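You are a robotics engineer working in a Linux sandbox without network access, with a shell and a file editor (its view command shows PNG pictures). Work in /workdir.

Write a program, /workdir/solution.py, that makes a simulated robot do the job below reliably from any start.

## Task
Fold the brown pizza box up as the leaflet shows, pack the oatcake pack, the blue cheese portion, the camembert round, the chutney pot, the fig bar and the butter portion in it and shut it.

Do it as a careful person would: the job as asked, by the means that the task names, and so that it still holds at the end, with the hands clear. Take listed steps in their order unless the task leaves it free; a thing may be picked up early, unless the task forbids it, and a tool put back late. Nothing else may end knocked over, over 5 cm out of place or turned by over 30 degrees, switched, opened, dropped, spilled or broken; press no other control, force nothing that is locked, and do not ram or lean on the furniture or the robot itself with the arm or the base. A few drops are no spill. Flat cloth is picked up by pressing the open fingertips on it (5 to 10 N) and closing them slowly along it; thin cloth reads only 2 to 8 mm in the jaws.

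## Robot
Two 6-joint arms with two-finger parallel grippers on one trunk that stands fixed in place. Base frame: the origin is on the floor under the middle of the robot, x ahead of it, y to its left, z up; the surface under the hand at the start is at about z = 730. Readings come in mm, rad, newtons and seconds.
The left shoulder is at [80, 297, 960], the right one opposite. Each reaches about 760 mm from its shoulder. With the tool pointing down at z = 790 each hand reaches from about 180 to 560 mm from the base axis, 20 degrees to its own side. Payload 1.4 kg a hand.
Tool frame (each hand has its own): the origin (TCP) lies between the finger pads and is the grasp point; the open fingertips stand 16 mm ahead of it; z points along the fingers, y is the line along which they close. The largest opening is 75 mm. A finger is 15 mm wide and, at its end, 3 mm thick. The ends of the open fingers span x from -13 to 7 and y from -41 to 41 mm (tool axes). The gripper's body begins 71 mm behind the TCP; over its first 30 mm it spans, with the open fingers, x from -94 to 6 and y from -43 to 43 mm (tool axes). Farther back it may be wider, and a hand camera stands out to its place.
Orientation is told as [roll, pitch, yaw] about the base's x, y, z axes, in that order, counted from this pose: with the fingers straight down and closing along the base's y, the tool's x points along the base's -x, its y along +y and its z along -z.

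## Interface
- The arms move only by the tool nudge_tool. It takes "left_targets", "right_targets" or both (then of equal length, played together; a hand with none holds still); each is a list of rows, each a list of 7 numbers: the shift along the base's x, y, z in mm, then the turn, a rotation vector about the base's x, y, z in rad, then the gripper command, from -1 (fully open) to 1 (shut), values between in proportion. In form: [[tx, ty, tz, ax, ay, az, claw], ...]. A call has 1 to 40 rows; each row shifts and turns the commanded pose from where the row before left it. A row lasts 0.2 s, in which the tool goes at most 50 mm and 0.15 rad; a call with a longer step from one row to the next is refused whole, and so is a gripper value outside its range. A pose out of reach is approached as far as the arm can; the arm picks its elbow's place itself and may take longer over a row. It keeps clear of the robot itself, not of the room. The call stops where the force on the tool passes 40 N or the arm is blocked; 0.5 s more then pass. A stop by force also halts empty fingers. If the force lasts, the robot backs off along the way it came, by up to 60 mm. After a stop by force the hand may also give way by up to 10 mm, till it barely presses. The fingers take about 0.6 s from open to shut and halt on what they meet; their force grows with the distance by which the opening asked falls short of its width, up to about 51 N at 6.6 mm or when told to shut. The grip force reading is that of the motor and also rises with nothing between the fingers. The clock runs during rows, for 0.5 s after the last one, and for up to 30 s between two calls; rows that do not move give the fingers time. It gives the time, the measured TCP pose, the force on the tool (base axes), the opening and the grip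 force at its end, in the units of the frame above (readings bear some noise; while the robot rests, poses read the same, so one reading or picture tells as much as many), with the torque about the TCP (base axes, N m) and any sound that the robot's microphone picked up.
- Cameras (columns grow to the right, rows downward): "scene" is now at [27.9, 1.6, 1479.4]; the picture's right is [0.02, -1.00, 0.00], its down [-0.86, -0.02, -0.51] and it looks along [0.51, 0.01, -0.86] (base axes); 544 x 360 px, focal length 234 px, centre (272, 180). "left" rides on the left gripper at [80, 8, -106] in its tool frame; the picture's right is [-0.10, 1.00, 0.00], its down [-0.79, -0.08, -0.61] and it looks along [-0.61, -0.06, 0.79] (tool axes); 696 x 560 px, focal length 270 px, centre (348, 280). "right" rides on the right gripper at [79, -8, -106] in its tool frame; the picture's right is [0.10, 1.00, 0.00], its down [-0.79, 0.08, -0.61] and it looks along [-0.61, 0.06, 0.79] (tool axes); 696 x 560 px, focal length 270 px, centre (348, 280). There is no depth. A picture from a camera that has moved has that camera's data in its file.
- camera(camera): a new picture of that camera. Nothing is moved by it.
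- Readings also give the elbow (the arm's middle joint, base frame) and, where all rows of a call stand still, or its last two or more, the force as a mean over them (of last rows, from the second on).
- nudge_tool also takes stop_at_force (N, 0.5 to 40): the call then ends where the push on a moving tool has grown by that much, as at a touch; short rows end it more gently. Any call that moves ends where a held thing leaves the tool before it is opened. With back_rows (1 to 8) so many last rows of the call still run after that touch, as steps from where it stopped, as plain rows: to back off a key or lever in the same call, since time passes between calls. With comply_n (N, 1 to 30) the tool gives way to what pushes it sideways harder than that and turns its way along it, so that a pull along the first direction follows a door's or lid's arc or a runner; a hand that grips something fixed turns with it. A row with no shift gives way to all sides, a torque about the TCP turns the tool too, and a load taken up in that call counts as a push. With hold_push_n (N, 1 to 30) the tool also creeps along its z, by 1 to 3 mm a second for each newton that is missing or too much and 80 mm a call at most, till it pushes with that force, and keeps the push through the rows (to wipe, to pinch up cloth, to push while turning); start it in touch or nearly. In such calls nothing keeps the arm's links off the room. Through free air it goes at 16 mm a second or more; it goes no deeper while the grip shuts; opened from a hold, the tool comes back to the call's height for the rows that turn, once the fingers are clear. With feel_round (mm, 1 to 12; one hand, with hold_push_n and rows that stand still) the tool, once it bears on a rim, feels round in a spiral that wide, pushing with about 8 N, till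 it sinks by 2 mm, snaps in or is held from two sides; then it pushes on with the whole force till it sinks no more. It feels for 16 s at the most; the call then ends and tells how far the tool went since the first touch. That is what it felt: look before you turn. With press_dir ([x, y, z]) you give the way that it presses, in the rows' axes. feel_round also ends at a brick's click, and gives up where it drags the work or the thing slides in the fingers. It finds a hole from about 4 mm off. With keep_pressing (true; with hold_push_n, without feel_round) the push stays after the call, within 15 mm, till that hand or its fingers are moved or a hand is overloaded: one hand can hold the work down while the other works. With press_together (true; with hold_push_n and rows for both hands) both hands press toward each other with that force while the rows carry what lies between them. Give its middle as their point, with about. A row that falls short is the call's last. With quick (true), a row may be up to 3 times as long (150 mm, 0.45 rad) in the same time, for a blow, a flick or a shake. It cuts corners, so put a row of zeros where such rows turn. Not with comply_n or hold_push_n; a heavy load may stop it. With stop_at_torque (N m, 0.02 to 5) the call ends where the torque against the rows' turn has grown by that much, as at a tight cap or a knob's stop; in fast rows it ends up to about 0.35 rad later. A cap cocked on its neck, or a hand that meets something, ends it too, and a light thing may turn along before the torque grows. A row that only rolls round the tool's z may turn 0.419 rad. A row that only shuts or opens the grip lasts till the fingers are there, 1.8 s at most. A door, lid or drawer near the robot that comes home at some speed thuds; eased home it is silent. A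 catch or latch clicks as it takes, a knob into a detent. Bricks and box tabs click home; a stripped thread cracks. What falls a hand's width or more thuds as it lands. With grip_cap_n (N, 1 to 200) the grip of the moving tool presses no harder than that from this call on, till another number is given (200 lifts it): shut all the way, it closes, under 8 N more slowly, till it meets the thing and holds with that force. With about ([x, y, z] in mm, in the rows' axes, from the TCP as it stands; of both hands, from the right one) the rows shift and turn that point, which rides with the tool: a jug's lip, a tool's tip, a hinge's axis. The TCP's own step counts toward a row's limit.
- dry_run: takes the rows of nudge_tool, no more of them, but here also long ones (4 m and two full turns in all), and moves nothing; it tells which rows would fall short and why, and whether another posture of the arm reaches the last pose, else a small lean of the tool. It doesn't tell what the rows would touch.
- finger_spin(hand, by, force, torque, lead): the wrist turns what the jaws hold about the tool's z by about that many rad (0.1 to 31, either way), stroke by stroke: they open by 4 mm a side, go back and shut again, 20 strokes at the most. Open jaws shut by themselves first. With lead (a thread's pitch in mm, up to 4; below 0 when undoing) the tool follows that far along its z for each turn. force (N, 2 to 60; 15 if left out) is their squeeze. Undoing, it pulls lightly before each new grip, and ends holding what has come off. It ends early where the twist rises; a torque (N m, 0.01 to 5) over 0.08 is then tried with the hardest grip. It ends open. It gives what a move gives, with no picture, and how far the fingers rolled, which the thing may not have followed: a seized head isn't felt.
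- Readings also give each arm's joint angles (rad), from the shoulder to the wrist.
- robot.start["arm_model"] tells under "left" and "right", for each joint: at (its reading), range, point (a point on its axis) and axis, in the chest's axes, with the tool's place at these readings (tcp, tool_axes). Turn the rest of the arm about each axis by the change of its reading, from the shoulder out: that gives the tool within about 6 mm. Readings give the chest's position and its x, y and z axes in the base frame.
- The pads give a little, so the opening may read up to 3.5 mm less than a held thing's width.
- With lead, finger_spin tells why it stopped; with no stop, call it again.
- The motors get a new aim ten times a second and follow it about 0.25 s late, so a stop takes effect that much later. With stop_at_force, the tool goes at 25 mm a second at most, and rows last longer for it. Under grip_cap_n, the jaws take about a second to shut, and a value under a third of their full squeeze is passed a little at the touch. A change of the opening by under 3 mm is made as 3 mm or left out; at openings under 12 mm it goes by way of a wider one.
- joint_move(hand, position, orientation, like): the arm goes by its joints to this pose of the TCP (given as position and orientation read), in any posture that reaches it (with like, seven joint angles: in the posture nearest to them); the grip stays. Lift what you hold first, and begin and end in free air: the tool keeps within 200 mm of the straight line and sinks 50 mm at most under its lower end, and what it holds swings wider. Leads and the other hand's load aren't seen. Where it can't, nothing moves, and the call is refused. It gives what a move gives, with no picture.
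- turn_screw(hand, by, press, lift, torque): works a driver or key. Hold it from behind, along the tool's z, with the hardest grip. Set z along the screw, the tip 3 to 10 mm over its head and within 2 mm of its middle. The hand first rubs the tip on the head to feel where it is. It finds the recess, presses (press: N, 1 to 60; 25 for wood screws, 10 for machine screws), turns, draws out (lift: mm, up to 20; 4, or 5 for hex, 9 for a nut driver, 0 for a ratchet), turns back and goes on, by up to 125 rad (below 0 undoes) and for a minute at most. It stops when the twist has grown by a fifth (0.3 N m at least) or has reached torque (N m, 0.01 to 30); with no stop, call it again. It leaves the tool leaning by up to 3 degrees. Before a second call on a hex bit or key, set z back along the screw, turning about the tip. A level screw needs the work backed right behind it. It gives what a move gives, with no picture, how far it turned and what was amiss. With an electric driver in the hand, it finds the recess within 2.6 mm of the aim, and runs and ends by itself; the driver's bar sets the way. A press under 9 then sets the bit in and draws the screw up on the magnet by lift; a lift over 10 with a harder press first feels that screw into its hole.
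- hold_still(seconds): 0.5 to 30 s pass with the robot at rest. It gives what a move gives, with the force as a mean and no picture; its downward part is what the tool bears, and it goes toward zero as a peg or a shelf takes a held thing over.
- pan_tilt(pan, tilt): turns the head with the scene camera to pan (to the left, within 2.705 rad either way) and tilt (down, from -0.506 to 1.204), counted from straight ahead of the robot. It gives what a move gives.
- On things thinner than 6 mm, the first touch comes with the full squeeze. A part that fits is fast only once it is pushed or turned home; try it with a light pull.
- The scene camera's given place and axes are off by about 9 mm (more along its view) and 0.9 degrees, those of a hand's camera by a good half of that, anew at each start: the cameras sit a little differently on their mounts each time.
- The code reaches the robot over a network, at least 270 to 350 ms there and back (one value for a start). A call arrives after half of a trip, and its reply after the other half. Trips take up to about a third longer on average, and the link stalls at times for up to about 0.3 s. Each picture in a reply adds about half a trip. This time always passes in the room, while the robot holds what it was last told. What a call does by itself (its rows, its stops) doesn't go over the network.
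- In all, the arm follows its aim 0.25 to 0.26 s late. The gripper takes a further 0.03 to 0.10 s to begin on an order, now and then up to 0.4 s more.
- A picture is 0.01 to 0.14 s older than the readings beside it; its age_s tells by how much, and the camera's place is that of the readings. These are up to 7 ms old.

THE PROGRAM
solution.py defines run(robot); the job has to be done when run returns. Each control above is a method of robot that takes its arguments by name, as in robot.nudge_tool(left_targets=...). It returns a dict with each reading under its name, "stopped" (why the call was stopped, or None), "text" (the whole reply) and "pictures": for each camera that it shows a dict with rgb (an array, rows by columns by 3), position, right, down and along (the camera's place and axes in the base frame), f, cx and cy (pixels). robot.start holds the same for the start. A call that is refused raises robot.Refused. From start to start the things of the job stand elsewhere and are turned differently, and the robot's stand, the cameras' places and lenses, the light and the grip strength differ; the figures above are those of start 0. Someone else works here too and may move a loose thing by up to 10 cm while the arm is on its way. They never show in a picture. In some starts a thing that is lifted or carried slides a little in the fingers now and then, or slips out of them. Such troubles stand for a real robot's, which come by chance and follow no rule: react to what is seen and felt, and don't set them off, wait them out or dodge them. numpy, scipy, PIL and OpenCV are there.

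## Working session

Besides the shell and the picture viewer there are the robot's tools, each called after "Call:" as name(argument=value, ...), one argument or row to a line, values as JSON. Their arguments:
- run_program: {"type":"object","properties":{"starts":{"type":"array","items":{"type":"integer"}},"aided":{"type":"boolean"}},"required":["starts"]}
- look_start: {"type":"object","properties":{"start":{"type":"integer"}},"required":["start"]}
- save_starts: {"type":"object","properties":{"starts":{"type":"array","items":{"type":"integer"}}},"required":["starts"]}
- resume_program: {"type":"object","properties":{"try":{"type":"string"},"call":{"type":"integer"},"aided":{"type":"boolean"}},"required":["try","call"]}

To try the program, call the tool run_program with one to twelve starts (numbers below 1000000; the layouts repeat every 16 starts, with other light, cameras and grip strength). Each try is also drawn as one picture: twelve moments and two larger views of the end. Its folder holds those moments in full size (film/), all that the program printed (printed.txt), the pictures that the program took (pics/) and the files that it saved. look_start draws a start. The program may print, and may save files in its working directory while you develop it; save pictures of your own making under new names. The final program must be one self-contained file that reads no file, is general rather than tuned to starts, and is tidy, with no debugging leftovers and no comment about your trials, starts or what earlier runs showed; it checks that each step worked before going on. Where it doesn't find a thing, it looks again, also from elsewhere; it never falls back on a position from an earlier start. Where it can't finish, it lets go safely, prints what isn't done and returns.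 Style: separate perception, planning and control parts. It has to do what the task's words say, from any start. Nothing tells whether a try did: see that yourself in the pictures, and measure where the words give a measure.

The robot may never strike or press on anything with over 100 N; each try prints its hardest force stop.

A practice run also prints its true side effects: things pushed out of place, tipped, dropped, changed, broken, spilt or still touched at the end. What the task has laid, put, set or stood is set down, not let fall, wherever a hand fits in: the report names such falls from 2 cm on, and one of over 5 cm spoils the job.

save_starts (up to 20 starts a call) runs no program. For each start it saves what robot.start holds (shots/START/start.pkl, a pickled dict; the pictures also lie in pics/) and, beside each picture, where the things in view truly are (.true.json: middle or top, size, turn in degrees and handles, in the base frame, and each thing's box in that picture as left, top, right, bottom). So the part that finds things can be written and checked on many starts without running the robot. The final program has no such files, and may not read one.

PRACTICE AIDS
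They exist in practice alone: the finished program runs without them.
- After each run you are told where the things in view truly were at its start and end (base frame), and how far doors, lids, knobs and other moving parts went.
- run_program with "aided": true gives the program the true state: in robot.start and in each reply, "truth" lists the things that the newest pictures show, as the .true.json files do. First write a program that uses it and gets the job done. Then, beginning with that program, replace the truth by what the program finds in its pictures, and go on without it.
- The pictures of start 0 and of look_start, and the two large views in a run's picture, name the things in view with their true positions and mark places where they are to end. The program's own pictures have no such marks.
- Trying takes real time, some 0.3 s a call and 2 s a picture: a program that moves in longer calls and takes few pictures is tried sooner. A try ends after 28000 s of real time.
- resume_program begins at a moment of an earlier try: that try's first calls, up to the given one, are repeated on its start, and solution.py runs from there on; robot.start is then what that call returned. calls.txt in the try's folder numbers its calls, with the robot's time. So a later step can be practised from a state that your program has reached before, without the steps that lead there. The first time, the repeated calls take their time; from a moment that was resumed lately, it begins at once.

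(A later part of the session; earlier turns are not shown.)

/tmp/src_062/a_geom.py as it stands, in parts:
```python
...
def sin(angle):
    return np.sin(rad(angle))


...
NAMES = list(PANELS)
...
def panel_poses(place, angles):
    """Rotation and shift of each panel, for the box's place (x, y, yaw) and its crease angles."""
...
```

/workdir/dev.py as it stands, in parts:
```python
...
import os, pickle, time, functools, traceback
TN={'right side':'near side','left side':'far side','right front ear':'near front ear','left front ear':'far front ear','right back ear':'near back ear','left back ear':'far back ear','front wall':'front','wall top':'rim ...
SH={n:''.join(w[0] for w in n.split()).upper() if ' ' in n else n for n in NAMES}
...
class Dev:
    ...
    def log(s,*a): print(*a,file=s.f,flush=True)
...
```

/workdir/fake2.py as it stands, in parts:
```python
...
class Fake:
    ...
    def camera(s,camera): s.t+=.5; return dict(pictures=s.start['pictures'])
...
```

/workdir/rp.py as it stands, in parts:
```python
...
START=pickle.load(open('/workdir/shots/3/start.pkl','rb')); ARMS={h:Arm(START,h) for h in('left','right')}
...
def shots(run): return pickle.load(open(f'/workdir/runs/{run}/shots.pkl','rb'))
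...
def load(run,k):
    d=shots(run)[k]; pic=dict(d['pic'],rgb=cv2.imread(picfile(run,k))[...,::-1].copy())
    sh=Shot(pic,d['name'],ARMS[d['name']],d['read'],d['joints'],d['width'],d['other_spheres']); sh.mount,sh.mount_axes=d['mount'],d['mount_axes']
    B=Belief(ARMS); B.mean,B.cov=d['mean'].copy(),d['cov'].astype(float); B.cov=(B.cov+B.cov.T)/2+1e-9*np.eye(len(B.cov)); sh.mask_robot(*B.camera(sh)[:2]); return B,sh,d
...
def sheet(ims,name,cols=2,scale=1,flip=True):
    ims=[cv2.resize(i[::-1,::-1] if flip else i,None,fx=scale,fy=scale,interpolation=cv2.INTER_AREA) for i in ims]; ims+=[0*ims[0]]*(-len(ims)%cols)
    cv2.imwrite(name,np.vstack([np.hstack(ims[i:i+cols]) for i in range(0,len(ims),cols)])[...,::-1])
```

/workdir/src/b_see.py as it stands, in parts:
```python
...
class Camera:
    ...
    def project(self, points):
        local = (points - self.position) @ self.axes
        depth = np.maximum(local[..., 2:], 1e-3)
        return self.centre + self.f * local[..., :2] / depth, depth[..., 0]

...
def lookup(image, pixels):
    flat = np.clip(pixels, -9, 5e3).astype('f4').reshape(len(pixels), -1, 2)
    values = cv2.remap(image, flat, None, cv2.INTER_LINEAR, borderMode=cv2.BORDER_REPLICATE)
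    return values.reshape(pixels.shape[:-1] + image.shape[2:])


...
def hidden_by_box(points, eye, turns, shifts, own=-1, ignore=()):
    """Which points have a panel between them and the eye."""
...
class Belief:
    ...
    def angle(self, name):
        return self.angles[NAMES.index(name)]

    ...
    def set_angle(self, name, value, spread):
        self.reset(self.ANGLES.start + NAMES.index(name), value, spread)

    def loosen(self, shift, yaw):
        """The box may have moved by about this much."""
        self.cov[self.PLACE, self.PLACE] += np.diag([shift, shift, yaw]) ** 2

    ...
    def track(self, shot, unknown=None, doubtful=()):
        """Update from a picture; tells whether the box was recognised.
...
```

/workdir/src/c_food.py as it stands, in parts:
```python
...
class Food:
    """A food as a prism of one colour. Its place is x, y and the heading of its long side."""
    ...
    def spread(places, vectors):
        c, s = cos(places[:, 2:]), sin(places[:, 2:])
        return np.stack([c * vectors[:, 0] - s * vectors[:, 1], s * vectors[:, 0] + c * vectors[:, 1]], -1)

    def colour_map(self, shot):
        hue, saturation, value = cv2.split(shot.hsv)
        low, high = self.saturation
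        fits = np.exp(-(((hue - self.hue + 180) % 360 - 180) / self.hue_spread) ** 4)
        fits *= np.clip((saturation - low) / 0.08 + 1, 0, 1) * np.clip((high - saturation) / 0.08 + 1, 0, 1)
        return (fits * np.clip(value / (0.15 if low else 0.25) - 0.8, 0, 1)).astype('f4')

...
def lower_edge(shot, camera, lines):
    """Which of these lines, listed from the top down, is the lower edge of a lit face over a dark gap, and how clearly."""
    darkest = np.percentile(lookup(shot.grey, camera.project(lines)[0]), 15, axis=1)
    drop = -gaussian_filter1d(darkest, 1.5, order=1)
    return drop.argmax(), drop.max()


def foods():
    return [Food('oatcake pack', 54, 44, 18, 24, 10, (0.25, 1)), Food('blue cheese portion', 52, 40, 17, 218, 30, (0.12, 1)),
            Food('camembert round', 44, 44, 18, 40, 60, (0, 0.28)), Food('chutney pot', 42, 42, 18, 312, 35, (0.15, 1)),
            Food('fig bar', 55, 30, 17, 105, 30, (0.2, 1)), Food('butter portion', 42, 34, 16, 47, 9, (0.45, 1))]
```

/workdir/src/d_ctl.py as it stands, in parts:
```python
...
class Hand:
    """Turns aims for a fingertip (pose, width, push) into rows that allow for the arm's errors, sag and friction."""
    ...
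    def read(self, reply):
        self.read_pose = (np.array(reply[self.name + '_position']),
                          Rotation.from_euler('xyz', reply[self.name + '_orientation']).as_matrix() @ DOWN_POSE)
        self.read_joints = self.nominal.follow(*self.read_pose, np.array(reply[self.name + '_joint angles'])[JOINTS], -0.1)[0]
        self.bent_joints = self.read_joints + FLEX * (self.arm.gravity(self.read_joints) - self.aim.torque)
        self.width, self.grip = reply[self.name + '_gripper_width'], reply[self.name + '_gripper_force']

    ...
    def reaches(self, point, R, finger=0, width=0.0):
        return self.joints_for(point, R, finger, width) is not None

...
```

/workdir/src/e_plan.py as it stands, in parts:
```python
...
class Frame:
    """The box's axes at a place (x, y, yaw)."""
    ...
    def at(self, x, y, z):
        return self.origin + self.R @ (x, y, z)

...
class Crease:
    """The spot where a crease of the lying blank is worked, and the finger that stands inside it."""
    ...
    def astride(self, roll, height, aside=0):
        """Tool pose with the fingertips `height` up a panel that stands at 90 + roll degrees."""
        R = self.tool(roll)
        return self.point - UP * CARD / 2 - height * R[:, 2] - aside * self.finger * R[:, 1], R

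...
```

```bash
cd /workdir; cat > /tmp/t7.py <<'E'
import sys; sys.path.insert(0,'/workdir')
from rp import *
ims=[]
for run,k,name in(('063_start113',63,'camembert round'),('063_start115',56,'chutney pot')):
    B,sh,d=load(run,k); cam=B.camera(sh)[0]; f=[f for f in foods() if f.name==name][0]
    t=d['foods'][name]; print(d['n'],t and t['centre'])
    p=np.array({'camembert round':[431,74,0.],'chutney pot':[423,117,0.]}[name])
    im=sh.rgb.copy()
    for z in(f.floor,f.floor+f.height):
        for u,v in cam.project(np.c_[p[:2]+f.outline,np.full(24,z)])[0]: cv2.circle(im,(int(u),int(v)),1,(255,0,0),-1)
    px=cam.project(np.c_[p[:2]+f.outline*.7,np.full(24,f.floor+f.height)])[0]; print(lookup(sh.hsv,px).round(2)[::4])
    ims+=[im,(np.dstack([f.colour_map(sh)*255]*2+[sh.clear*120])).astype('u1')]
sheet(ims,'/tmp/v.png',2,.75)
E
python3 /tmp/t7.py
```

```text
343 [435.0, 76.0, 743.0]
[[26.96  0.37  0.86]
 [28.15  0.38  0.86]
 [25.72  0.41  0.8 ]
 [28.96  0.36  0.89]
 [27.68  0.37  0.87]
 [26.62  0.37  0.85]]
302 [428.0, 118.0, 743.0]
[[3.4420e+02 2.6000e-01 3.5000e-01]
 [1.3560e+02 2.1000e-01 4.0000e-01]
 [3.4937e+02 2.3000e-01 3.8000e-01]
 [3.4459e+02 2.5000e-01 3.9000e-01]
 [3.4630e+02 2.5000e-01 3.8000e-01]
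 [1.3850e+01 2.2000e-01 4.6000e-01]]
```

View /tmp/v.png

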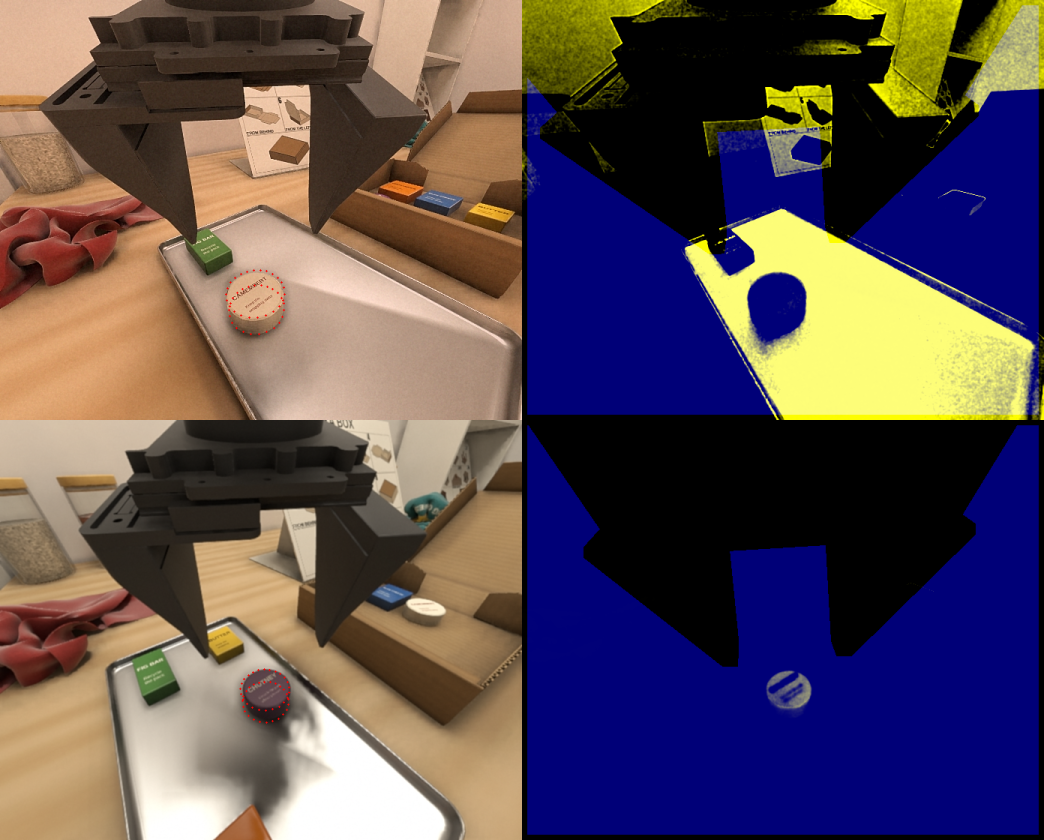

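```bash
cd /workdir; ls -d runs/06* runs/059* runs/058* | tr '\n' ' ' | cut -c1-900; cat > /tmp/t8.py <<'E'
import sys; sys.path.insert(0,'/workdir')
from rp import *
from multiprocessing import Pool
def one(run):
    out=[]
    try: S=shots(run)
    except Exception: return out
    if len(glob.glob(f'/workdir/runs/{run}/pics/*.png'))<len(S): return out
    for k,d in enumerate(S):
        if k<2 or not any(d.get('foods',{}).values()): continue
        if not(k<9 or d['A']['back']>15 and d['A']['lid']<20): continue
        try: B,sh,d=load(run,k)
        except Exception as e: continue
        cam,tool=B.camera(sh)[:2]; rgb=cv2.GaussianBlur(sh.rgb.astype('f4'),(0,0),.8)
        refs=[]
        for pts in([(7,s*(sh.width/2+y),z) for s in(-1,1) for z in np.linspace(-45,-5,9) for y in(2,4,6)],[(10,y,z) for y in np.linspace(-35,35,11) for z in np.linspace(-120,-75,7)]):
            refs.append(np.median(lookup(rgb,cam.project(tool[0]+np.array(pts)@tool[1].T)[0]),0))
        off=np.clip(d['mean'][48:50]-d['box'][:2],-8,8)
        turns,shifts=panel_poses(d['box'],[d['A'][n] for n in NAMES])
        for i,f in enumerate(foods()):
            t=d['foods'].get(f.name)
            if not t or t['centre'][2]>750: continue
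            p=np.r_[np.array(t['centre'][:2])+off,t['yaw']+90]
            P=np.concatenate([np.c_[p[:2]+Food.spread(p[None],f.outline*s)[0],np.full(24,t['centre'][2]+f.height/2)] for s in(.35,.6)])
            px,dep=cam.project(P)
            if dep.min()<40 or dep.mean()>420 or lookup(sh.clear,px).mean()<.99 or hidden_by_box(P,cam.position,turns,shifts).any(): continue
            out.append((run,k,i,np.median(lookup(rgb,px),0),*refs,sh.name,dep.mean(),p,t['centre'][2]-f.height/2))
    return out
if __name__=='__main__':
    runs=[os.path.basename(r) for r in sorted(glob.glob('/workdir/runs/06[0-3]_*')+glob.glob('/workdir/runs/05[5-9]_*'))]
    R=sum(Pool(2).map(one,runs,1),[]); pickle.dump(R,open('/tmp/col.pkl','wb')); print(len(R),len({r[0] for r in R}))
E
time OMP_NUM_THREADS=1 python3 /tmp/t8.py
```

```text
runs/058_start32 runs/058_start33 runs/058_start34 runs/058_start35 runs/058_start37 runs/058_start38 runs/058_start39 runs/058_start41 runs/058_start42 runs/058_start44 runs/058_start46 runs/058_start47 runs/059_start48 runs/059_start49 runs/059_start50 runs/059_start53 runs/059_start54 runs/059_start57 runs/059_start58 runs/059_start60 runs/059_start63 runs/059_start83 runs/059_start85 runs/059_start93 runs/060_start48 runs/060_start49 runs/060_start50 runs/060_start51 runs/060_start53 runs/060_start54 runs/060_start57 runs/060_start58 runs/060_start59 runs/060_start60 runs/060_start62 runs/060_start63 runs/061_start64 runs/061_start65 runs/061_start66 runs/061_start67 runs/061_start68 runs/061_start69 runs/061_start70 runs/061_start71 runs/061_start72 runs/061_start73 runs/061_start74 runs/061_start77 runs/062_start100 runs/062_start101 runs/062_start102 runs/062_start103 runs/062_sta
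2362 65
real	0m23.642s
user	0m42.327s
sys	0m2.348s
```

```bash
cd /workdir; cat > /tmp/t9.py <<'E'
import pickle,numpy as np,cv2
R=pickle.load(open('/tmp/col.pkl','rb'))
def ch(c): l=np.log(np.asarray(c)+4); return np.stack([l[...,0]-l[...,1],l[...,2]-l[...,1]],-1)
I=np.array([r[2] for r in R]); C=np.array([r[3] for r in R]); F=np.array([r[4] for r in R]); G=np.array([r[5] for r in R])
print('finger',np.percentile(F,[1,50,99],axis=0).round(),np.percentile(ch(F),[1,10,50,90,99],axis=0).round(2).T)
print('body',np.percentile(G,[1,50,99],axis=0).round(),np.percentile(ch(G),[1,10,50,90,99],axis=0).round(2).T)
cols=[(0,100,255),(255,80,0),(120,120,120),(160,0,160),(0,160,0),(0,200,220)]
im=np.full((520,1500,3),255,'u1')
for j,ref in enumerate((np.full_like(F,50),F,G)):
    W=C/(ref/ref.mean(1,keepdims=True))
    X=ch(W)
    for i in range(6):
        x=X[I==i]; print(j,i,np.median(x,0).round(2),(np.percentile(x,95,axis=0)-np.percentile(x,5,axis=0)).round(2),end=' | ') if i in(2,3) else 0
        for a,b in x: cv2.circle(im,(int(500*j+230+a*200),int(210-b*200)),1,cols[i],-1)
    cv2.drawMarker(im,(500*j+230,210),(0,0,0)); print()
cv2.imwrite('/tmp/v.png',im)
E
python3 /tmp/t9.py
```

```text
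finger [[32. 29. 22.]
 [49. 43. 38.]
 [86. 75. 70.]] [[-0.    0.04  0.1   0.19  0.3 ]
 [-0.29 -0.21 -0.11 -0.05 -0.  ]]
body [[ 37.  34.  30.]
 [ 62.  58.  53.]
 [150. 147. 136.]] [[-0.03  0.01  0.07  0.16  0.23]
 [-0.22 -0.17 -0.07 -0.02  0.02]]
0 2 [ 0.05 -0.09] [0.18 0.23] | 0 3 [0.37 0.24] [0.5  0.47] | 
1 2 [-0.05  0.03] [0.15 0.17] | 1 3 [0.27 0.35] [0.46 0.49] | 
2 2 [-0.01 -0.01] [0.16 0.17] | 2 3 [0.31 0.31] [0.49 0.48] | 
```

View /tmp/v.png

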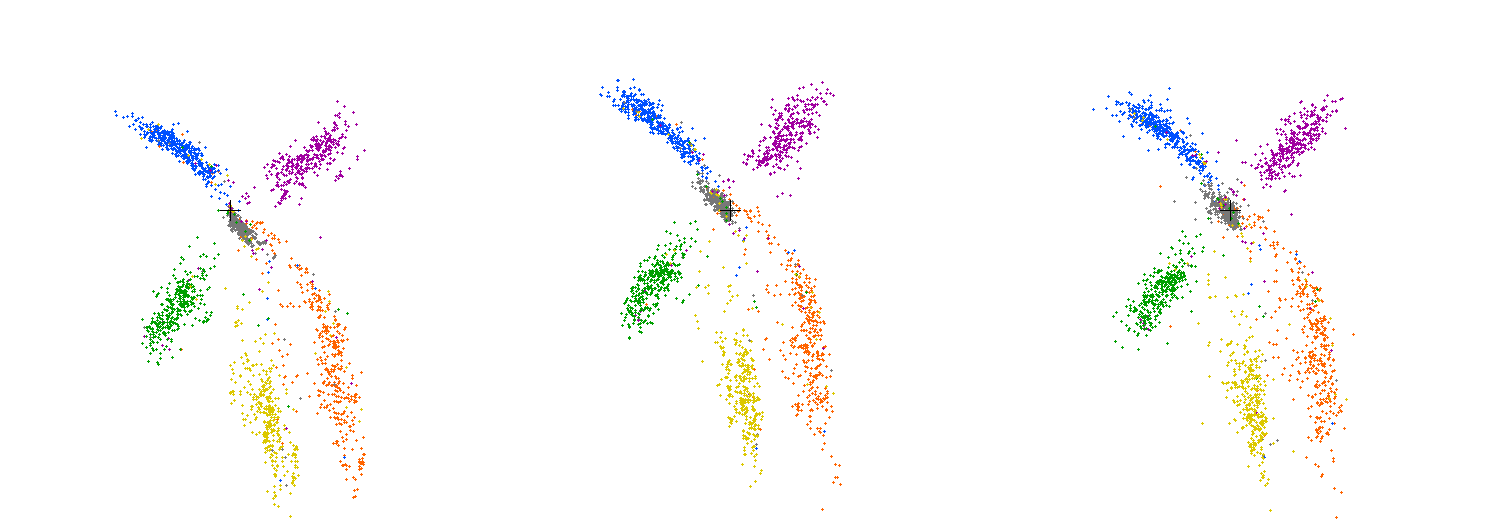

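```bash
cd /workdir; cat > /tmp/t10.py <<'E'
import pickle,numpy as np,cv2
R=pickle.load(open('/tmp/col.pkl','rb'))
I=np.array([r[2] for r in R]); C=np.array([r[3] for r in R]); F=np.array([r[4] for r in R])+4
for k in ((1,1,1),(.97,1,1.04),(.95,1,1.06)):
    ref=F*k; W=(C/(ref/ref.mean(1,keepdims=True))).astype('f4'); H=cv2.cvtColor(W[None]/255,cv2.COLOR_RGB2HSV)[0]; print(k)
    for i,h0 in enumerate((24,218,40,312,105,47)):
        h,s,v=H[I==i].T; h=(h-h0+180)%360-180+h0; ok=s>.15
        print(' ',i,len(h),'hue',np.percentile(h[ok] if i!=2 else h,[2,10,50,90,98]).round(),'sat',np.percentile(s,[2,10,50,90,98,100]).round(2),'val',np.percentile(v,[1,10,50]).round(2))
E
python3 /tmp/t10.py; grep -n "mask_robot\|\.hsv\|\.colours" src/*.py | cut -c1-140
```

```text
(1, 1, 1)
  0 408 hue [-140.   23.   29.   35.   43.] sat [0.05 0.18 0.65 0.78 0.83 0.89] val [0.36 0.53 0.73]
  1 433 hue [215. 217. 218. 221. 222.] sat [0.26 0.38 0.57 0.66 0.7  0.81] val [0.35 0.49 0.68]
  2 414 hue [-134.   50.  197.  213.  218.] sat [0.01 0.02 0.06 0.19 0.55 0.77] val [0.38 0.64 0.85]
  3 378 hue [239. 273. 286. 305. 407.] sat [0.13 0.21 0.31 0.42 0.46 0.73] val [0.27 0.36 0.5 ]
  4 358 hue [ 92. 109. 119. 131. 150.] sat [0.16 0.25 0.33 0.43 0.48 0.63] val [0.28 0.38 0.51]
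  5 371 hue [ 30.  49.  53.  63. 215.] sat [0.15 0.44 0.63 0.73 0.77 0.81] val [0.34 0.52 0.73]
(0.97, 1, 1.04)
  0 408 hue [-139.   23.   28.   34.   41.] sat [0.03 0.23 0.67 0.79 0.84 0.89] val [0.37 0.55 0.75]
  1 433 hue [214. 216. 218. 220. 223.] sat [0.22 0.34 0.54 0.63 0.68 0.83] val [0.34 0.47 0.66]
  2 414 hue [-117.   35.   84.  206.  216.] sat [0.01 0.02 0.05 0.14 0.57 0.78] val [0.37 0.63 0.84]
  3 378 hue [271. 282. 299. 320. 407.] sat [0.09 0.19 0.3  0.4  0.45 0.75] val [0.26 0.35 0.49]
  4 358 hue [ 85. 103. 111. 121. 132.] sat [0.14 0.25 0.34 0.45 0.5  0.65] val [0.28 0.38 0.51]
  5 371 hue [ 29.  47.  50.  59. 193.] sat [0.14 0.46 0.66 0.75 0.78 0.82] val [0.34 0.54 0.75]
(0.95, 1, 1.06)
  0 408 hue [-138.   23.   28.   33.   40.] sat [0.04 0.25 0.69 0.8  0.85 0.9 ] val [0.38 0.56 0.76]
  1 433 hue [214. 216. 218. 220. 224.] sat [0.19 0.31 0.52 0.62 0.67 0.83] val [0.34 0.46 0.65]
  2 414 hue [-129.   29.   46.  199.  215.] sat [0.01 0.02 0.07 0.15 0.57 0.79] val [0.36 0.64 0.84]
  3 378 hue [277. 289. 308. 326. 405.] sat [0.05 0.2  0.3  0.4  0.45 0.76] val [0.26 0.34 0.49]
  4 358 hue [ 82.  98. 107. 116. 124.] sat [0.14 0.26 0.35 0.46 0.51 0.67] val [0.28 0.38 0.51]
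  5 371 hue [ 28.  45.  49.  57. 191.] sat [0.17 0.46 0.67 0.76 0.79 0.83] val [0.34 0.55 0.77]
src/b_see.py:50:        self.hsv = cv2.cvtColor(smooth / 255, cv2.COLOR_RGB2HSV)
src/b_see.py:51:        self.colours = np.log(smooth + 12)
src/b_see.py:52:        self.colours -= 0.6 * self.colours.mean(2, keepdims=True)
src/b_see.py:59:    def mask_robot(self, camera, tool):
src/b_see.py:355:        shot.mask_robot(*self.camera(shot)[:2])
src/b_see.py:378:        shot.mask_robot(*self.camera(shot)[:2])
src/c_food.py:10:        colours = gaussian_filter1d(lookup(shot.colours, pixels), 2, axis=1)
src/c_food.py:47:        hue, saturation, value = cv2.split(shot.hsv)
src/c_food.py:64:            a, b, c = (lookup(shot.colours, p) for p in (inner, outer, beyond))
src/c_food.py:97:    hue, saturation, value = lookup(shot.hsv, np.rint(pixels)).T
src/e_plan.py:219:        shot.mask_robot(*self.belief.camera(shot)[:2])
```

```bash
cd /workdir; for s in 116 121 122 117; do echo "== $s $(grep site runs/063_start$s/log.txt)"; awk '/^# fold the near wing/{p=1} /^# fold the far wing/{p=0} p' runs/063_start$s/log.txt | tac | awk '{print} /> bend_over/{exit}' | tac | cut -c1-170; done; for s in 112 113 114 115 116 117 118 119 120 121 122 123; do echo "$s: $(grep -c . runs/063_start$s/log.txt) $(grep '^#' runs/063_start$s/log.txt | sed -E 's/ n=.*//; s/^# //' | uniq -c | awk '{printf "%s ",$1}') | $(grep -E 'INTERR|STOP' runs/063_start$s/log.txt | cut -c1-60 | sed -E 's/ +/ /g' | uniq | head -5 | tr '\n' ';')"; done
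```

```text
== 116  site 338 649 79
 > bend_over near wing 30 61 (391 -118 -10) (405 -90 0)
  273 755s R(-117 -256 46) e(-5 1 -4) r(0 1 -0) f(0 -0 -1) w56 g0 |  [440 -99 -1]
  274 756s R(-117 -256 46) e(-5 1 -4) r(0 1 -0) f(0 -0 -1) w56 g0 |  [440 -99 -1]
  275 757s R(-116 -256 46) e(-4 1 -4) r(0 1 -0) f(-0 0 2) w56 g0 |  [440 -99 -1]
  276 761s R(-122 -252 9) e(-27 5 -14) r(1 6 -1) f(-1 1 1) w2 g50 | NW=82 [411 -96 -2]
  277 766s R(-75 -252 3) e(-1 5 -12) r(1 -1 -0) f(-1 -1 -2) w2 g50 | NW=140 [401 -111 -9 t1]
  278 776s R(-75 -252 4) e(-1 5 -11) r(1 -1 -0) f(-1 -1 -2) w2 g50 |  [401 -111 -9]
  279 782s R(-85 -258 75) e(3 -1 -1) r(-0 -1 -0) f(-1 1 5) w40 g0 | NW=83 [401 -90 0]
# fold the near wing n=279 t=782 cpu=17
  280 784s R(-30 -256 75) e(-1 1 -3) r(-0 0 0) f(-0 -0 -1) w60 g0 |  [401 -90 0]
  281 look47 r ok 0.86/62 (395 -90 0) err(-6 0 0)  |  [401 -90 0]
 = near wing 84 (true 83) over 1
== 121  site 238 602 -53
 > bend_over near wing 32 61 (341 -186 -3) (405 -188 -8)
  254 712s R(-114 -257 47) e(-3 0 -2) r(0 0 0) f(0 0 0) w54 g0 |  [457 -193 -8]
  255 713s R(-115 -256 46) e(-3 1 -3) r(0 0 -0) f(-0 1 2) w54 g0 |  [457 -193 -8]
  256 714s R(-114 -256 46) e(-3 1 -3) r(0 0 -0) f(-0 1 2) w54 g0 |  [457 -193 -8]
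  257 718s R(-79 -261 30) e(16 -4 7) r(-1 -3 0) f(-3 1 -4) w2 g57 | NW=70 [473 -204 -8]
  258 723s R(-75 -261 20) e(-2 -4 5) r(-1 1 1) f(-1 1 -4) w2 g57 | NW=142 [334 -189 -3]
  259 734s R(-76 -261 20) e(-3 -4 5) r(-1 1 1) f(-1 1 -4) w2 g57 |  [334 -189 -3]
  260 740s R(-84 -256 76) e(4 1 0) r(0 -1 0) f(-1 0 2) w40 g0 | NW=85 [396 -184 -6]
# fold the near wing n=260 t=740 cpu=23
  261 742s R(-31 -256 76) e(-1 1 -2) r(0 0 -0) f(0 0 -1) w60 g0 |  [396 -184 -6]
  262 look47 r ok 0.83/62 (389 -186 -7) err(-7 -2 -1)  |  [396 -184 -6]
 = near wing 85 (true 85) over 1
== 122  site 240 537 -66
 > bend_over near wing 24 61 (341 -200 -3) (387 -201 -8)
  230 675s R(-119 -256 46) e(-6 1 -4) r(0 1 0) f(0 0 1) w60 g0 |  [458 -209 -9]
  231 676s R(-118 -256 45) e(-4 1 -4) r(0 1 0) f(-1 1 4) w60 g0 |  [458 -209 -9]
  232 678s R(-113 -256 48) e(0 1 -2) r(0 -0 -0) f(-1 1 3) w60 g0 |  [458 -209 -9]
  233 682s R(-83 -261 29) e(12 -4 6) r(-1 -2 0) f(-3 1 -4) w2 g54 | NW=72 [471 -219 -8]
  234 687s R(-74 -261 20) e(0 -4 3) r(-1 1 1) f(-2 1 -4) w2 g55 | NW=138 [338 -204 -3]
  235 698s R(-74 -261 19) e(-0 -4 3) r(-1 1 1) f(-2 1 -5) w2 g54 |  [337 -204 -3]
  236 703s R(-83 -258 77) e(5 -1 1) r(0 -1 0) f(-0 1 3) w40 g0 | NW=82 [374 -199 -5]
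# fold the near wing n=236 t=703 cpu=17
  237 705s R(-31 -255 74) e(-1 2 -4) r(0 0 0) f(-0 0 1) w60 g0 |  [374 -199 -5]
  238 look43 r ok 0.87/63 (368 -200 -6) err(-6 -1 -1)  |  [374 -199 -5]
 = near wing 82 (true 82) over 1
== 117  site 194 544 55
 > bend_over near wing 30 61 (341 -101 -3) (394 -90 0)
  213 612s R(-116 -256 47) e(-4 1 -2) r(-0 0 -0) f(1 -1 -2) w55 g0 |  [428 -100 -2]
  214 613s R(-116 -257 46) e(-4 -0 -3) r(-0 1 -0) f(0 -0 0) w55 g0 |  [428 -100 -2]
  215 614s R(-116 -257 46) e(-4 -0 -3) r(-0 1 -0) f(-0 0 1) w55 g0 |  [428 -100 -2]
  216 618s R(-85 -258 30) e(10 -1 8) r(-0 -3 -0) f(-1 -0 -10) w2 g50 | NW=70 [445 -105 -3]
  217 623s R(-77 -259 18) e(-5 -2 4) r(-1 2 1) f(-3 -0 -5) w2 g50 | NW=147 [332 -104 -3]
  218 634s R(-77 -259 18) e(-5 -2 4) r(-0 2 1) f(-2 -0 -5) w2 g50 |  [332 -104 -3]
  219 640s R(-84 -261 78) e(4 -4 2) r(-1 -1 0) f(-0 1 1) w40 g0 | NW=88 [383 -95 1]
# fold the near wing n=219 t=640 cpu=21
  220 642s R(-28 -260 78) e(1 -3 0) r(-1 -0 0) f(0 0 -3) w60 g0 |  [383 -95 1]
  221 look43 r ok 0.81/58 (377 -93 2) err(-6 2 1)  |  [383 -95 1]
 = near wing 85 (true 88) over 1
112: 569 1 5 5 2 3 2 1 4 4 10 2 2 1 1  |  STOP 153 stopped in row 4 (left hand): the held thing left; STOP 155 stopped in row 6 (left hand): the held thing left; STOP 159 stopped in row 11 (left hand): the force on the t;
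113: 673 1 4 5 2 4 2 1 4 4 7 2 10 1  |  STOP 162 stopped in row 4 (left hand): the held thing left; INTERRUPTED take food not where expected ['take:1971'];
114: 652 1 5 9 2 4 2 1 4 4 7 2 2 2 1  |  STOP 45 stopped in row 11 (right hand): the force on the t; INTERRUPTED lift stopped in row 11 (right hand): the force; STOP 65 stopped in row 11 (right hand): the arm was blocke; INTERRUPTED roll_up stopped in row 11 (right hand): the ar; STOP 73 stopped in row 14 (right hand): the arm was blocke;
115: 675 1 5 4 2 3 2 1 4 4 6 2 10 1  |  STOP 226 stopped in row 14 (right hand): the arm was block; INTERRUPTED lift stopped in row 14 (right hand): the arm w; STOP 238 stopped in row 14 (right hand): the arm was block; INTERRUPTED lift stopped in row 14 (right hand): the arm w; INTERRUPTED take food not where expected ['take:1971'];
116: 753 1 6 5 2 3 2 1 4 10 6 2 5 2 1  |  STOP 163 stopped in row 4 (left hand): the held thing left; STOP 165 stopped in row 6 (left hand): the held thing left; STOP 287 stopped in row 14 (right hand): the arm was block; INTERRUPTED lift stopped in row 14 (right hand): the arm w; INTERRUPTED stow no room for the food ['stow:2025'];
117: 580 1 5 4 2 3 2 1 4 4 5 2 3 2 1  |  STOP 157 stopped in row 4 (left hand): the held thing left; STOP 159 stopped in row 6 (left hand): the held thing left; STOP 241 stopped in row 11 (right hand): the arm was block; INTERRUPTED roll_up stopped in row 11 (right hand): the ar; INTERRUPTED take missed the food ['take:1988'];
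118: 616 1 8 8 2 3 2 1 4 4 6 2 2 1 1  |  STOP 69 stopped in row 10 (right hand): the force on the t; INTERRUPTED lift stopped in row 10 (right hand): the force; STOP 197 stopped in row 3 (left hand): the held thing left; STOP 199 stopped in row 4 (left hand): the held thing left; STOP 200 stopped in row 2 (left hand): the held thing left;
119: 560 1 6 5 2 4 3 1 5 4 5 2 2 1 1  |  STOP 194 stopped in row 3 (right hand): the force on the t; INTERRUPTED lift stopped in row 3 (right hand): the force ;
120: 587 1 5 7 2 3 2 1 4 6 4 2 3 2 1  |  STOP 164 stopped in row 4 (left hand): the held thing left; STOP 222 stopped in row 11 (right hand): the force on the ; INTERRUPTED bend_over stopped in row 11 (right hand): the ; INTERRUPTED take food not where expected ['take:1971'];
121: 647 1 5 6 2 4 3 1 4 5 5 2 3 1 1  |  STOP 52 stopped in row 11 (right hand): the force on the t; INTERRUPTED lift stopped in row 11 (right hand): the force; STOP 73 stopped in row 11 (right hand): the arm was blocke; INTERRUPTED roll_up stopped in row 11 (right hand): the ar; INTERRUPTED box not where expected ['far_ears:1569', 'ears;
122: 592 1 6 5 2 3 2 1 4 5 5 2 3 2 1  |  STOP 64 stopped in row 11 (right hand): the arm was blocke; INTERRUPTED roll_up stopped in row 11 (right hand): the ar; STOP 166 stopped in row 4 (left hand): the held thing left; STOP 256 stopped in row 11 (right hand): the arm was block; INTERRUPTED roll_up stopped in row 11 (right hand): the ar;
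123: 546 1 4 4 2 4 3 1 4 4 5 2 2 2 1  |  STOP 155 stopped in row 4 (left hand): the held thing left; STOP 160 stopped in row 10 (left hand): the force on the t; STOP 240 stopped in row 11 (right hand): the arm was block; INTERRUPTED roll_up stopped in row 11 (right hand): the ar;
```

```bash
cd /workdir; cat > /tmp/t11.py <<'E'
import sys; sys.path.insert(0,'/workdir')
from rp import *
ims=[]
for s in(121,112,118):
    run=f'063_start{s}'; S=shots(run); k=max(i for i,d in enumerate(S) if d['name']=='left')
    for j in(k,k+1):
        B,sh,d=load(run,j); ims.append(sh.rgb)
sheet(ims[::2]+ims[1::2],'/tmp/v.png',3,.7)
h=Hand('right',START)
for y in(-350,-400,-445,-460):
    for x in(225,238,258):
        row=[]
        for yaw in(-3,-10,-18,-26,-34):
            c=Crease('near wing',[0,0,yaw]); c.point=np.array([x,y,733.])
            row.append((max([r for r in range(30,70) if h.reaches(*c.astride(r+1,20))],default=0),int(all(h.reaches(*c.astride(r,20)) for r in(15,22,30)))))
        print(y,x,row)
E
python3 /tmp/t11.py
```

```text
-350 225 [(62, 1), (61, 1), (61, 1), (61, 1), (61, 1)]
-350 238 [(60, 1), (59, 1), (58, 1), (58, 1), (59, 1)]
-350 258 [(56, 1), (55, 1), (55, 1), (55, 1), (55, 1)]
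-400 225 [(61, 1), (60, 1), (58, 1), (57, 1), (57, 1)]
-400 238 [(59, 1), (57, 1), (56, 1), (55, 1), (55, 1)]
-400 258 [(55, 1), (54, 1), (52, 1), (52, 1), (51, 1)]
-445 225 [(60, 1), (57, 1), (55, 1), (54, 1), (53, 1)]
-445 238 [(57, 1), (55, 1), (53, 1), (52, 1), (51, 1)]
-445 258 [(54, 1), (52, 1), (50, 1), (48, 1), (48, 1)]
-460 225 [(59, 1), (56, 1), (54, 1), (52, 1), (51, 1)]
-460 238 [(57, 1), (54, 1), (52, 1), (50, 1), (49, 1)]
-460 258 [(53, 1), (51, 1), (49, 1), (47, 1), (46, 1)]
```

View /tmp/v.png

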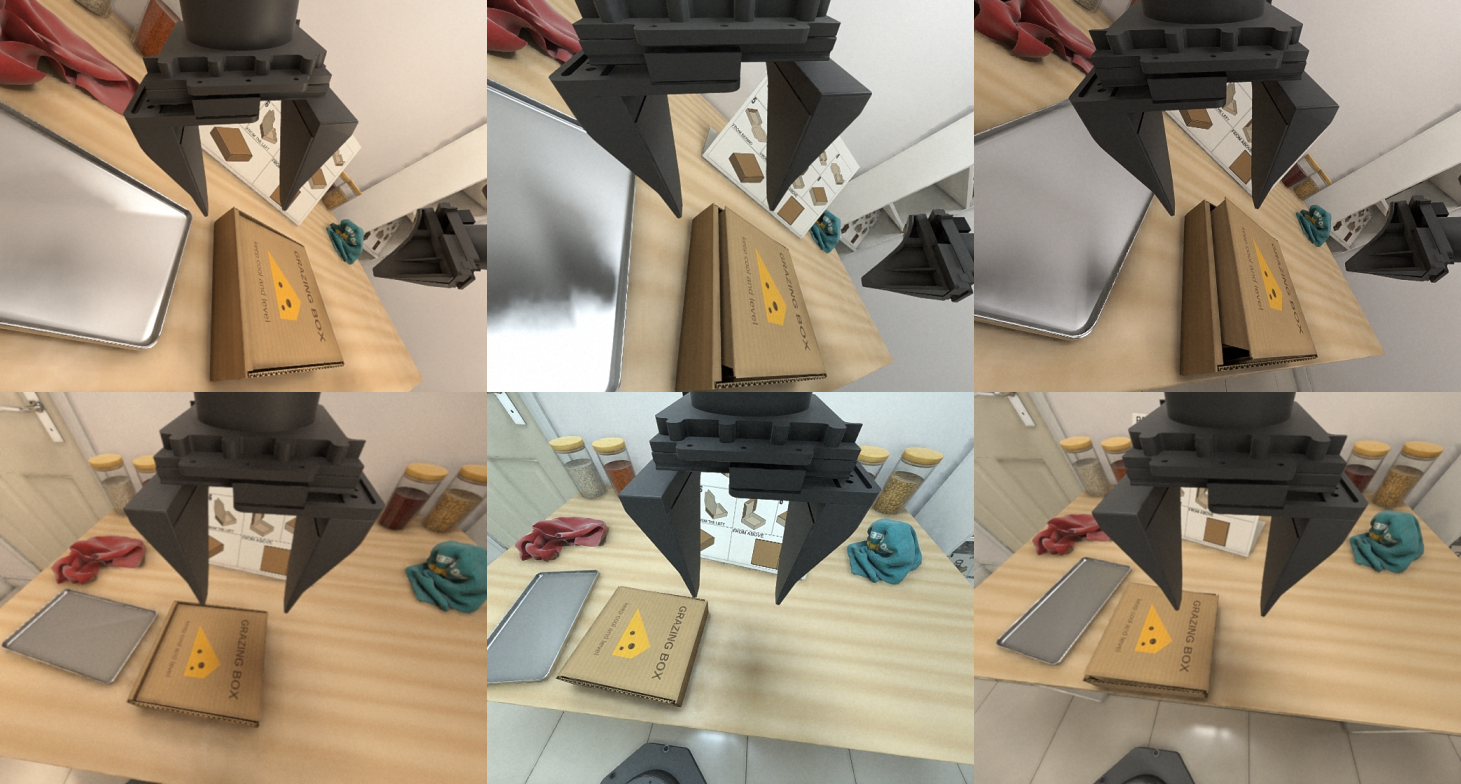

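```bash
cd /workdir; sed -n 200,395p src/b_see.py | sed -n '95,200p'; cat > /tmp/t12.py <<'E'
import sys; sys.path.insert(0,'/workdir')
from rp import *
import re
for s in(112,114,116,117,118,119,120,121,122,123):
    run=f'063_start{s}'; S=shots(run); L=open(f'/workdir/runs/{run}/log.txt').read()
    for k,d in enumerate(S):
        if d['name']=='left' and d['width']>50 and 'ok' not in d and d['mean'][51+NAMES.index('lid')]>40:
            out=[]
            for lid0 in(90,):
                B,sh,d=load(run,k)
                for n,a,sd in(('back',88.5,2),('lid',lid0,4),('flap',89,2),('near wing',89,2),('far wing',89,2),('near back ear',89,2),('far back ear',89,2)): B.set_angle(n,a,sd)
                B.place[1]-=4; B.loosen(5,2); res=[]
                acc=B.accept
                def accept(score,mean,cov,found): res.append((round(found,2),round(score))); return acc(score,mean,cov,found)
                B.accept=accept
                ok=B.track(sh,{'lid':(76,96)},[])
                print(s,k,'true',round(d['A']['back']+d['A']['lid'],1),'est',ok,round(B.angle('back')+B.angle('lid'),1),res,(B.place-d['box']).round())
E
python3 /tmp/t12.py
```

```text
        states = self.random.normal(size=(tries, len(basis))) * spread * (np.arange(tries) > 0)[:, None]
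        rows, outer = np.arange(len(A)), (A[:, :, None] * A[:, None]).reshape(len(A), -1)
        for blur in np.repeat([b for b in (12, 7, 4) if b < 0.6 * width] + [2.5, 1.7], 3):
            weight, middle = edges.support(blur)
            index = np.clip(np.rint(states @ A.T).astype(int) + reach, 0, 2 * reach)
            trust = weight[rows, index] / (weight[rows, index] + 0.25) / (blur + 1) ** 2 * inside
            information = (trust @ outer).reshape(tries, len(basis), -1) + np.eye(len(basis))
            states = np.linalg.solve(information, ((trust * middle[rows, index]) @ A + basis @ prior)[..., None])[..., 0]
        index = np.clip(np.rint(states @ A.T).astype(int) + reach, 0, 2 * reach)
        scores = evidence(weight[rows, index], edges.clear[rows, index]).sum(1) - ((states - basis @ prior) ** 2).sum(1)
        best = scores.argmax()
        state = prior + basis.T @ (states[best] - basis @ prior)
        cov = root @ (np.eye(len(mean)) + basis.T @ (np.linalg.inv(information[best]) - np.eye(len(basis))) @ basis) @ root.T
        seen = edges.clear[rows, index[best]]
        found = (weight[rows, index[best]][seen] > 0.3).sum() / max(seen.sum(), 25)
        return scores[best], mean + root @ state, cov, found

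    def settle(self, shot, mean, spread=1.2, tries=150, ignore=()):
        for k in range(3):
            score, mean, cov, found = self.match(shot, mean, spread * (1, 0.25, 0)[k], (tries, 20, 1)[k], ignore)
        return score, mean, cov, found

    def accept(self, score, mean, cov, found):
        if found < 0.55 or score < 8:
            return False
        self.mean, self.cov = mean, cov
        self.reset(self.JITTER, 0, self.jitter)
        for arm in self.ARM.values():
            self.cov[arm, arm] += np.diag([rad(0.02)] * 6 + [0] * 9 + [0.1] * 3 + [0] * 6) ** 2
        return True

    def rough_places(self, shot, xs, ys, yaws, ignore, count=4):
        """The likeliest places of the box on a grid, by the picture's edges of each direction."""
        maps = []
        for heading in np.arange(12) * 15:
            u, v = np.meshgrid(np.arange(-9, 10), np.arange(-9, 10))
            along, across = u * cos(heading) + v * sin(heading), v * cos(heading) - u * sin(heading)
            bell = np.exp(-along ** 2 / 40 - across ** 2 / 4.5)
            kernels = (bell * across, bell * (across ** 2 - (bell * across ** 2).sum() / bell.sum()))
            step, valley = (cv2.filter2D(shot.grey, -1, (2 * k / abs(k).sum()).astype('f4')) for k in kernels)
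            for strength in (abs(step) / 0.05, np.maximum(valley - 0.5 * abs(step), 0) / 0.02):
                near = cv2.dilate(strength ** 2 / (1 + strength ** 2) * shot.clear, np.ones((9, 9)))
                maps.append((near - cv2.GaussianBlur(near, (0, 0), 16)) * shot.clear)
        maps, camera, results = np.array(maps), self.camera(shot)[0], []
        shifts = np.array([(x, y, 0) for x in xs for y in ys])
        for yaw in yaws:
            edges = Edges(camera, (xs.mean(), ys.mean(), yaw), self.angles, ignore)
            points = edges.points[::2] + (shifts - shifts.mean(0))[:, None]
            pixels = camera.project(points)[0]
            stroke = camera.project(points + edges.along[::2])[0] - pixels
            layer = np.rint(deg(np.arctan2(stroke[..., 1], stroke[..., 0])) / 15).astype(int) % 12 * 2 + edges.soft[::2]
            u, v = np.clip(pixels, 0, np.array(shot.grey.shape[::-1]) - 1).astype(int).T
            results.append(np.c_[shifts[:, :2], np.full(len(shifts), yaw), maps[layer.T, v, u].sum(0)])
        results, places = np.concatenate(results), []
        for _ in range(count):
            places.append(results[results[:, 3].argmax(), :3])
            results = results[(abs(results[:, :3] - places[-1]) > (20, 20, 7)).any(1)]
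        return places

    def find(self, shot, xs, ys, yaws, doubtful=()):
        """Search a wide area for the box; tells whether it was found."""
        shot.mask_robot(*self.camera(shot)[:2])
        results, mean, cov, ignore = [], self.mean, self.cov, riders(doubtful)
        for place in self.rough_places(shot, xs, ys, yaws, ignore):
            self.mean, self.cov = mean.copy(), cov.copy()
            self.reset(self.PLACE, place, (25, 25, 5))
            results.append(self.settle(shot, self.mean, 0.6, 400, ignore))
        self.mean, self.cov = mean, cov
        return self.accept(*max(results, key=lambda r: r[0]))

    def scan(self, shot, mean, name, angles):
        """The angle at which a panel's cut edges fit the picture best, and their evidence; a view edge on counts little."""
        camera, scores = self.camera(shot, mean)[0], []
        for angle in angles:
            trial = mean[self.ANGLES].copy()
            trial[NAMES.index(name)] = angle
            edges = Edges(camera, mean[self.PLACE], trial, only=name)
            scores.append(edges.telling @ evidence(edges.trace(shot, 8).support(3.0)[0][:, 8], edges.clear[:, 8]) if len(edges.points) else 0)
        return angles[np.argmax(scores)], max(scores)

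    def track(self, shot, unknown=None, doubtful=()):
        """Update from a picture; tells whether the box was recognised.

        `unknown` maps panels to the range in which their angle is sought; `doubtful` ones are left out."""
        shot.mask_robot(*self.camera(shot)[:2])
        ignore, cov = riders([*(unknown or {}), *doubtful]), self.cov.copy()
        fit = self.settle(shot, self.mean, ignore=ignore)
        if fit[3] < 0.72:
            self.loosen(20, 5)
            wider = self.settle(shot, self.mean, 1.0, 600, ignore)
            if wider[0] > fit[0] + 8:
                fit = wider
            else:
                self.cov = cov
        if unknown and fit[3] > 0.45:
            mean = fit[1]
            for name, (low, high) in unknown.items():
                angle, _ = self.scan(shot, mean, name, np.linspace(low, high, 47))
                self.set_angle(name, angle, 4)
                mean[self.ANGLES.start + NAMES.index(name)] = angle
            fit = self.settle(shot, mean, 0.1, 20, riders(doubtful))
        return self.accept(*fit)
112 72 true 176.6 est True 165.2 [(np.float64(0.84), 108)] [-5.  2. -0.]
114 74 true 110.2 est True 166.5 [(np.float64(0.65), 60)] [-3.  3. -0.]
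114 77 true 177.7 est True 166.4 [(np.float64(0.68), 77)] [-5.  3.  0.]
116 88 true 110.5 est True 165.8 [(np.float64(0.78), 81)] [-2.  2. -0.]
116 91 true 182.0 est True 168.2 [(np.float64(0.83), 97)] [-2.  1. -0.]
117 75 true 113.3 est True 166.3 [(np.float64(0.8), 96)] [-3.  3.  0.]
117 78 true 177.6 est True 169.4 [(np.float64(0.65), 41)] [1. 1. 0.]
118 75 true 171.6 est True 166.4 [(np.float64(0.89), 125)] [-1.  4.  0.]
119 72 true 173.1 est True 165.7 [(np.float64(0.85), 121)] [-3.  1.  0.]
120 70 true 110.7 est True 168.2 [(np.float64(0.56), 10)] [-2. -5. -0.]
120 73 true 171.0 est True 166.3 [(np.float64(0.81), 96)] [-3.  2.  1.]
121 78 true 182.0 est True 179.1 [(np.float64(0.86), 117)] [-3.  0.  0.]
122 75 true 82.2 est False 169.7 [(np.float64(0.5), 2)] [ -38. -103.    2.]
123 65 true 110.5 est True 167.1 [(np.float64(0.81), 100)] [-5.  2.  0.]
123 68 true 177.4 est True 166.0 [(np.float64(0.8), 119)] [-3.  2.  0.]
```

```bash
cd /workdir; cat > /tmp/t12.py <<'E'
import sys; sys.path.insert(0,'/workdir')
from rp import *
import re
for s in(112,114,116,117,118,119,120,121,122,123):
    run=f'063_start{s}'; S=shots(run)
    for k,d in enumerate(S):
        if d['name']=='left' and d['width']>50 and 'ok' not in d and d['mean'][51+NAMES.index('lid')]>40:
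            B,sh,d=load(run,k)
            for n,a,sd in(('back',88.5,2),('lid',92,2),('flap',89,2),('near wing',89,2),('far wing',89,2),('near back ear',89,2),('far back ear',89,2)): B.set_angle(n,a,sd)
            B.place[1]-=4; B.loosen(5,2)
            ok=B.track(sh,{},['back','near back ear','far back ear']); fr=Frame(B.place); cam=B.camera(sh)[0]
            zs=np.arange(92,44,-1.); lines=np.array([[fr.at(x,90,z) for x in range(-82,-20,3)] for z in zs])
            g=lookup(sh.grey,cam.project(lines)[0]); prof=np.median(g,1); A=d['A']
            zt=1.5+49*sin(A['back'])+188.3*sin(A['back']+A['lid'])+1.5
            print(s,k,ok,f'z={zt:.0f}',(B.place-d['box']).round(),' '.join(f'{v:.0f}' for v in 10*(prof-prof[:8].max())[::2]),'|',zs[lower_edge(sh,cam,lines[:-10])[0]],lower_edge(sh,cam,lines[:-10])[1].round(2))
E
python3 /tmp/t12.py
```

```text
112 72 True z=63 [-4.  2. -0.] -1 -0 -0 -0 -0 -0 0 -0 -0 0 -0 -0 -1 -2 -6 -7 -7 -7 -9 -12 -14 -4 -2 -1 | 66.0 0.14
114 74 True z=221 [-3.  3. -0.] -0 -3 -5 -6 -7 -7 0 0 1 4 2 2 -0 -0 -0 2 4 -0 -1 -1 -3 -1 3 3 | 89.0 0.11
114 77 True z=59 [-2.  3.  0.] 0 -0 -0 -1 -0 -0 -0 -0 -0 -0 -0 0 -0 -0 -1 -1 -7 -9 -10 -12 -14 -8 -2 -1 | 61.0 0.19
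116 88 True z=221 [-2.  1. -0.] -6 -7 -2 -0 1 1 2 6 6 5 5 6 6 6 5 4 6 5 4 2 2 3 5 5 | 61.0 0.06
116 91 True z=45 [ 0.  0. -0.] -0 -0 -0 -0 -0 -0 0 -0 -1 -1 -0 -0 -0 -0 -0 -0 -0 -0 -0 -1 -1 -1 -1 -0 | 78.0 0.05
117 75 True z=216 [-3.  3. -0.] -3 -2 -5 -1 1 3 4 4 8 8 7 8 8 8 8 6 7 8 7 3 3 5 6 7 | 57.0 0.03
117 78 True z=60 [1. 1. 0.] -0 0 -1 -1 -0 -0 -0 -0 0 -0 -0 0 0 -0 -0 -2 -6 -8 -9 -10 -12 -6 -2 -1 | 61.0 0.15
118 75 True z=79 [-0.  3.  1.] -0 0 -0 -1 -2 -5 -6 -6 -5 -5 -5 -6 -6 -6 -6 -6 -7 -7 -9 -12 -12 -4 -3 -2 | 83.0 0.12
119 72 True z=75 [-3.  1.  0.] -0 -0 -0 0 -0 -1 -1 -4 -6 -6 -6 -5 -6 -6 -6 -6 -7 -8 -9 -12 -12 -5 -3 -3 | 79.0 0.12
120 70 True z=221 [-3.  2.  1.] 0 -0 -4 -3 -3 -2 -1 0 0 2 2 6 3 2 2 2 4 4 4 3 2 4 5 5 | 87.0 0.09
120 73 True z=81 [-2.  3.  1.] -0 -0 -0 -2 -4 -5 -5 -5 -5 -5 -5 -5 -5 -6 -6 -6 -6 -7 -9 -11 -10 -4 -3 -3 | 85.0 0.1
121 78 True z=45 [-4.  1.  0.] -0 -0 -1 -1 -1 -1 -1 -0 -1 -1 -1 -1 -1 -1 -1 -1 -1 -1 -1 -1 -2 -2 -1 -1 | 76.0 0.04
122 75 False z=223 [ -38. -103.    2.] 0 -0 -1 -1 -1 3 4 4 3 1 2 3 5 5 5 6 6 6 5 5 5 6 6 7 | 80.0 0.04
123 65 True z=221 [-4.  2. -0.] -4 -3 -3 -2 0 1 1 2 3 2 3 2 1 1 2 3 2 1 1 0 1 3 4 4 | 69.0 0.04
123 68 True z=60 [-3.  3. -0.] -0 -0 -1 -0 -0 -0 -0 -0 -0 -0 0 -0 -0 -0 -1 -6 -8 -9 -11 -13 -12 -3 -2 -1 | 62.0 0.17
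```

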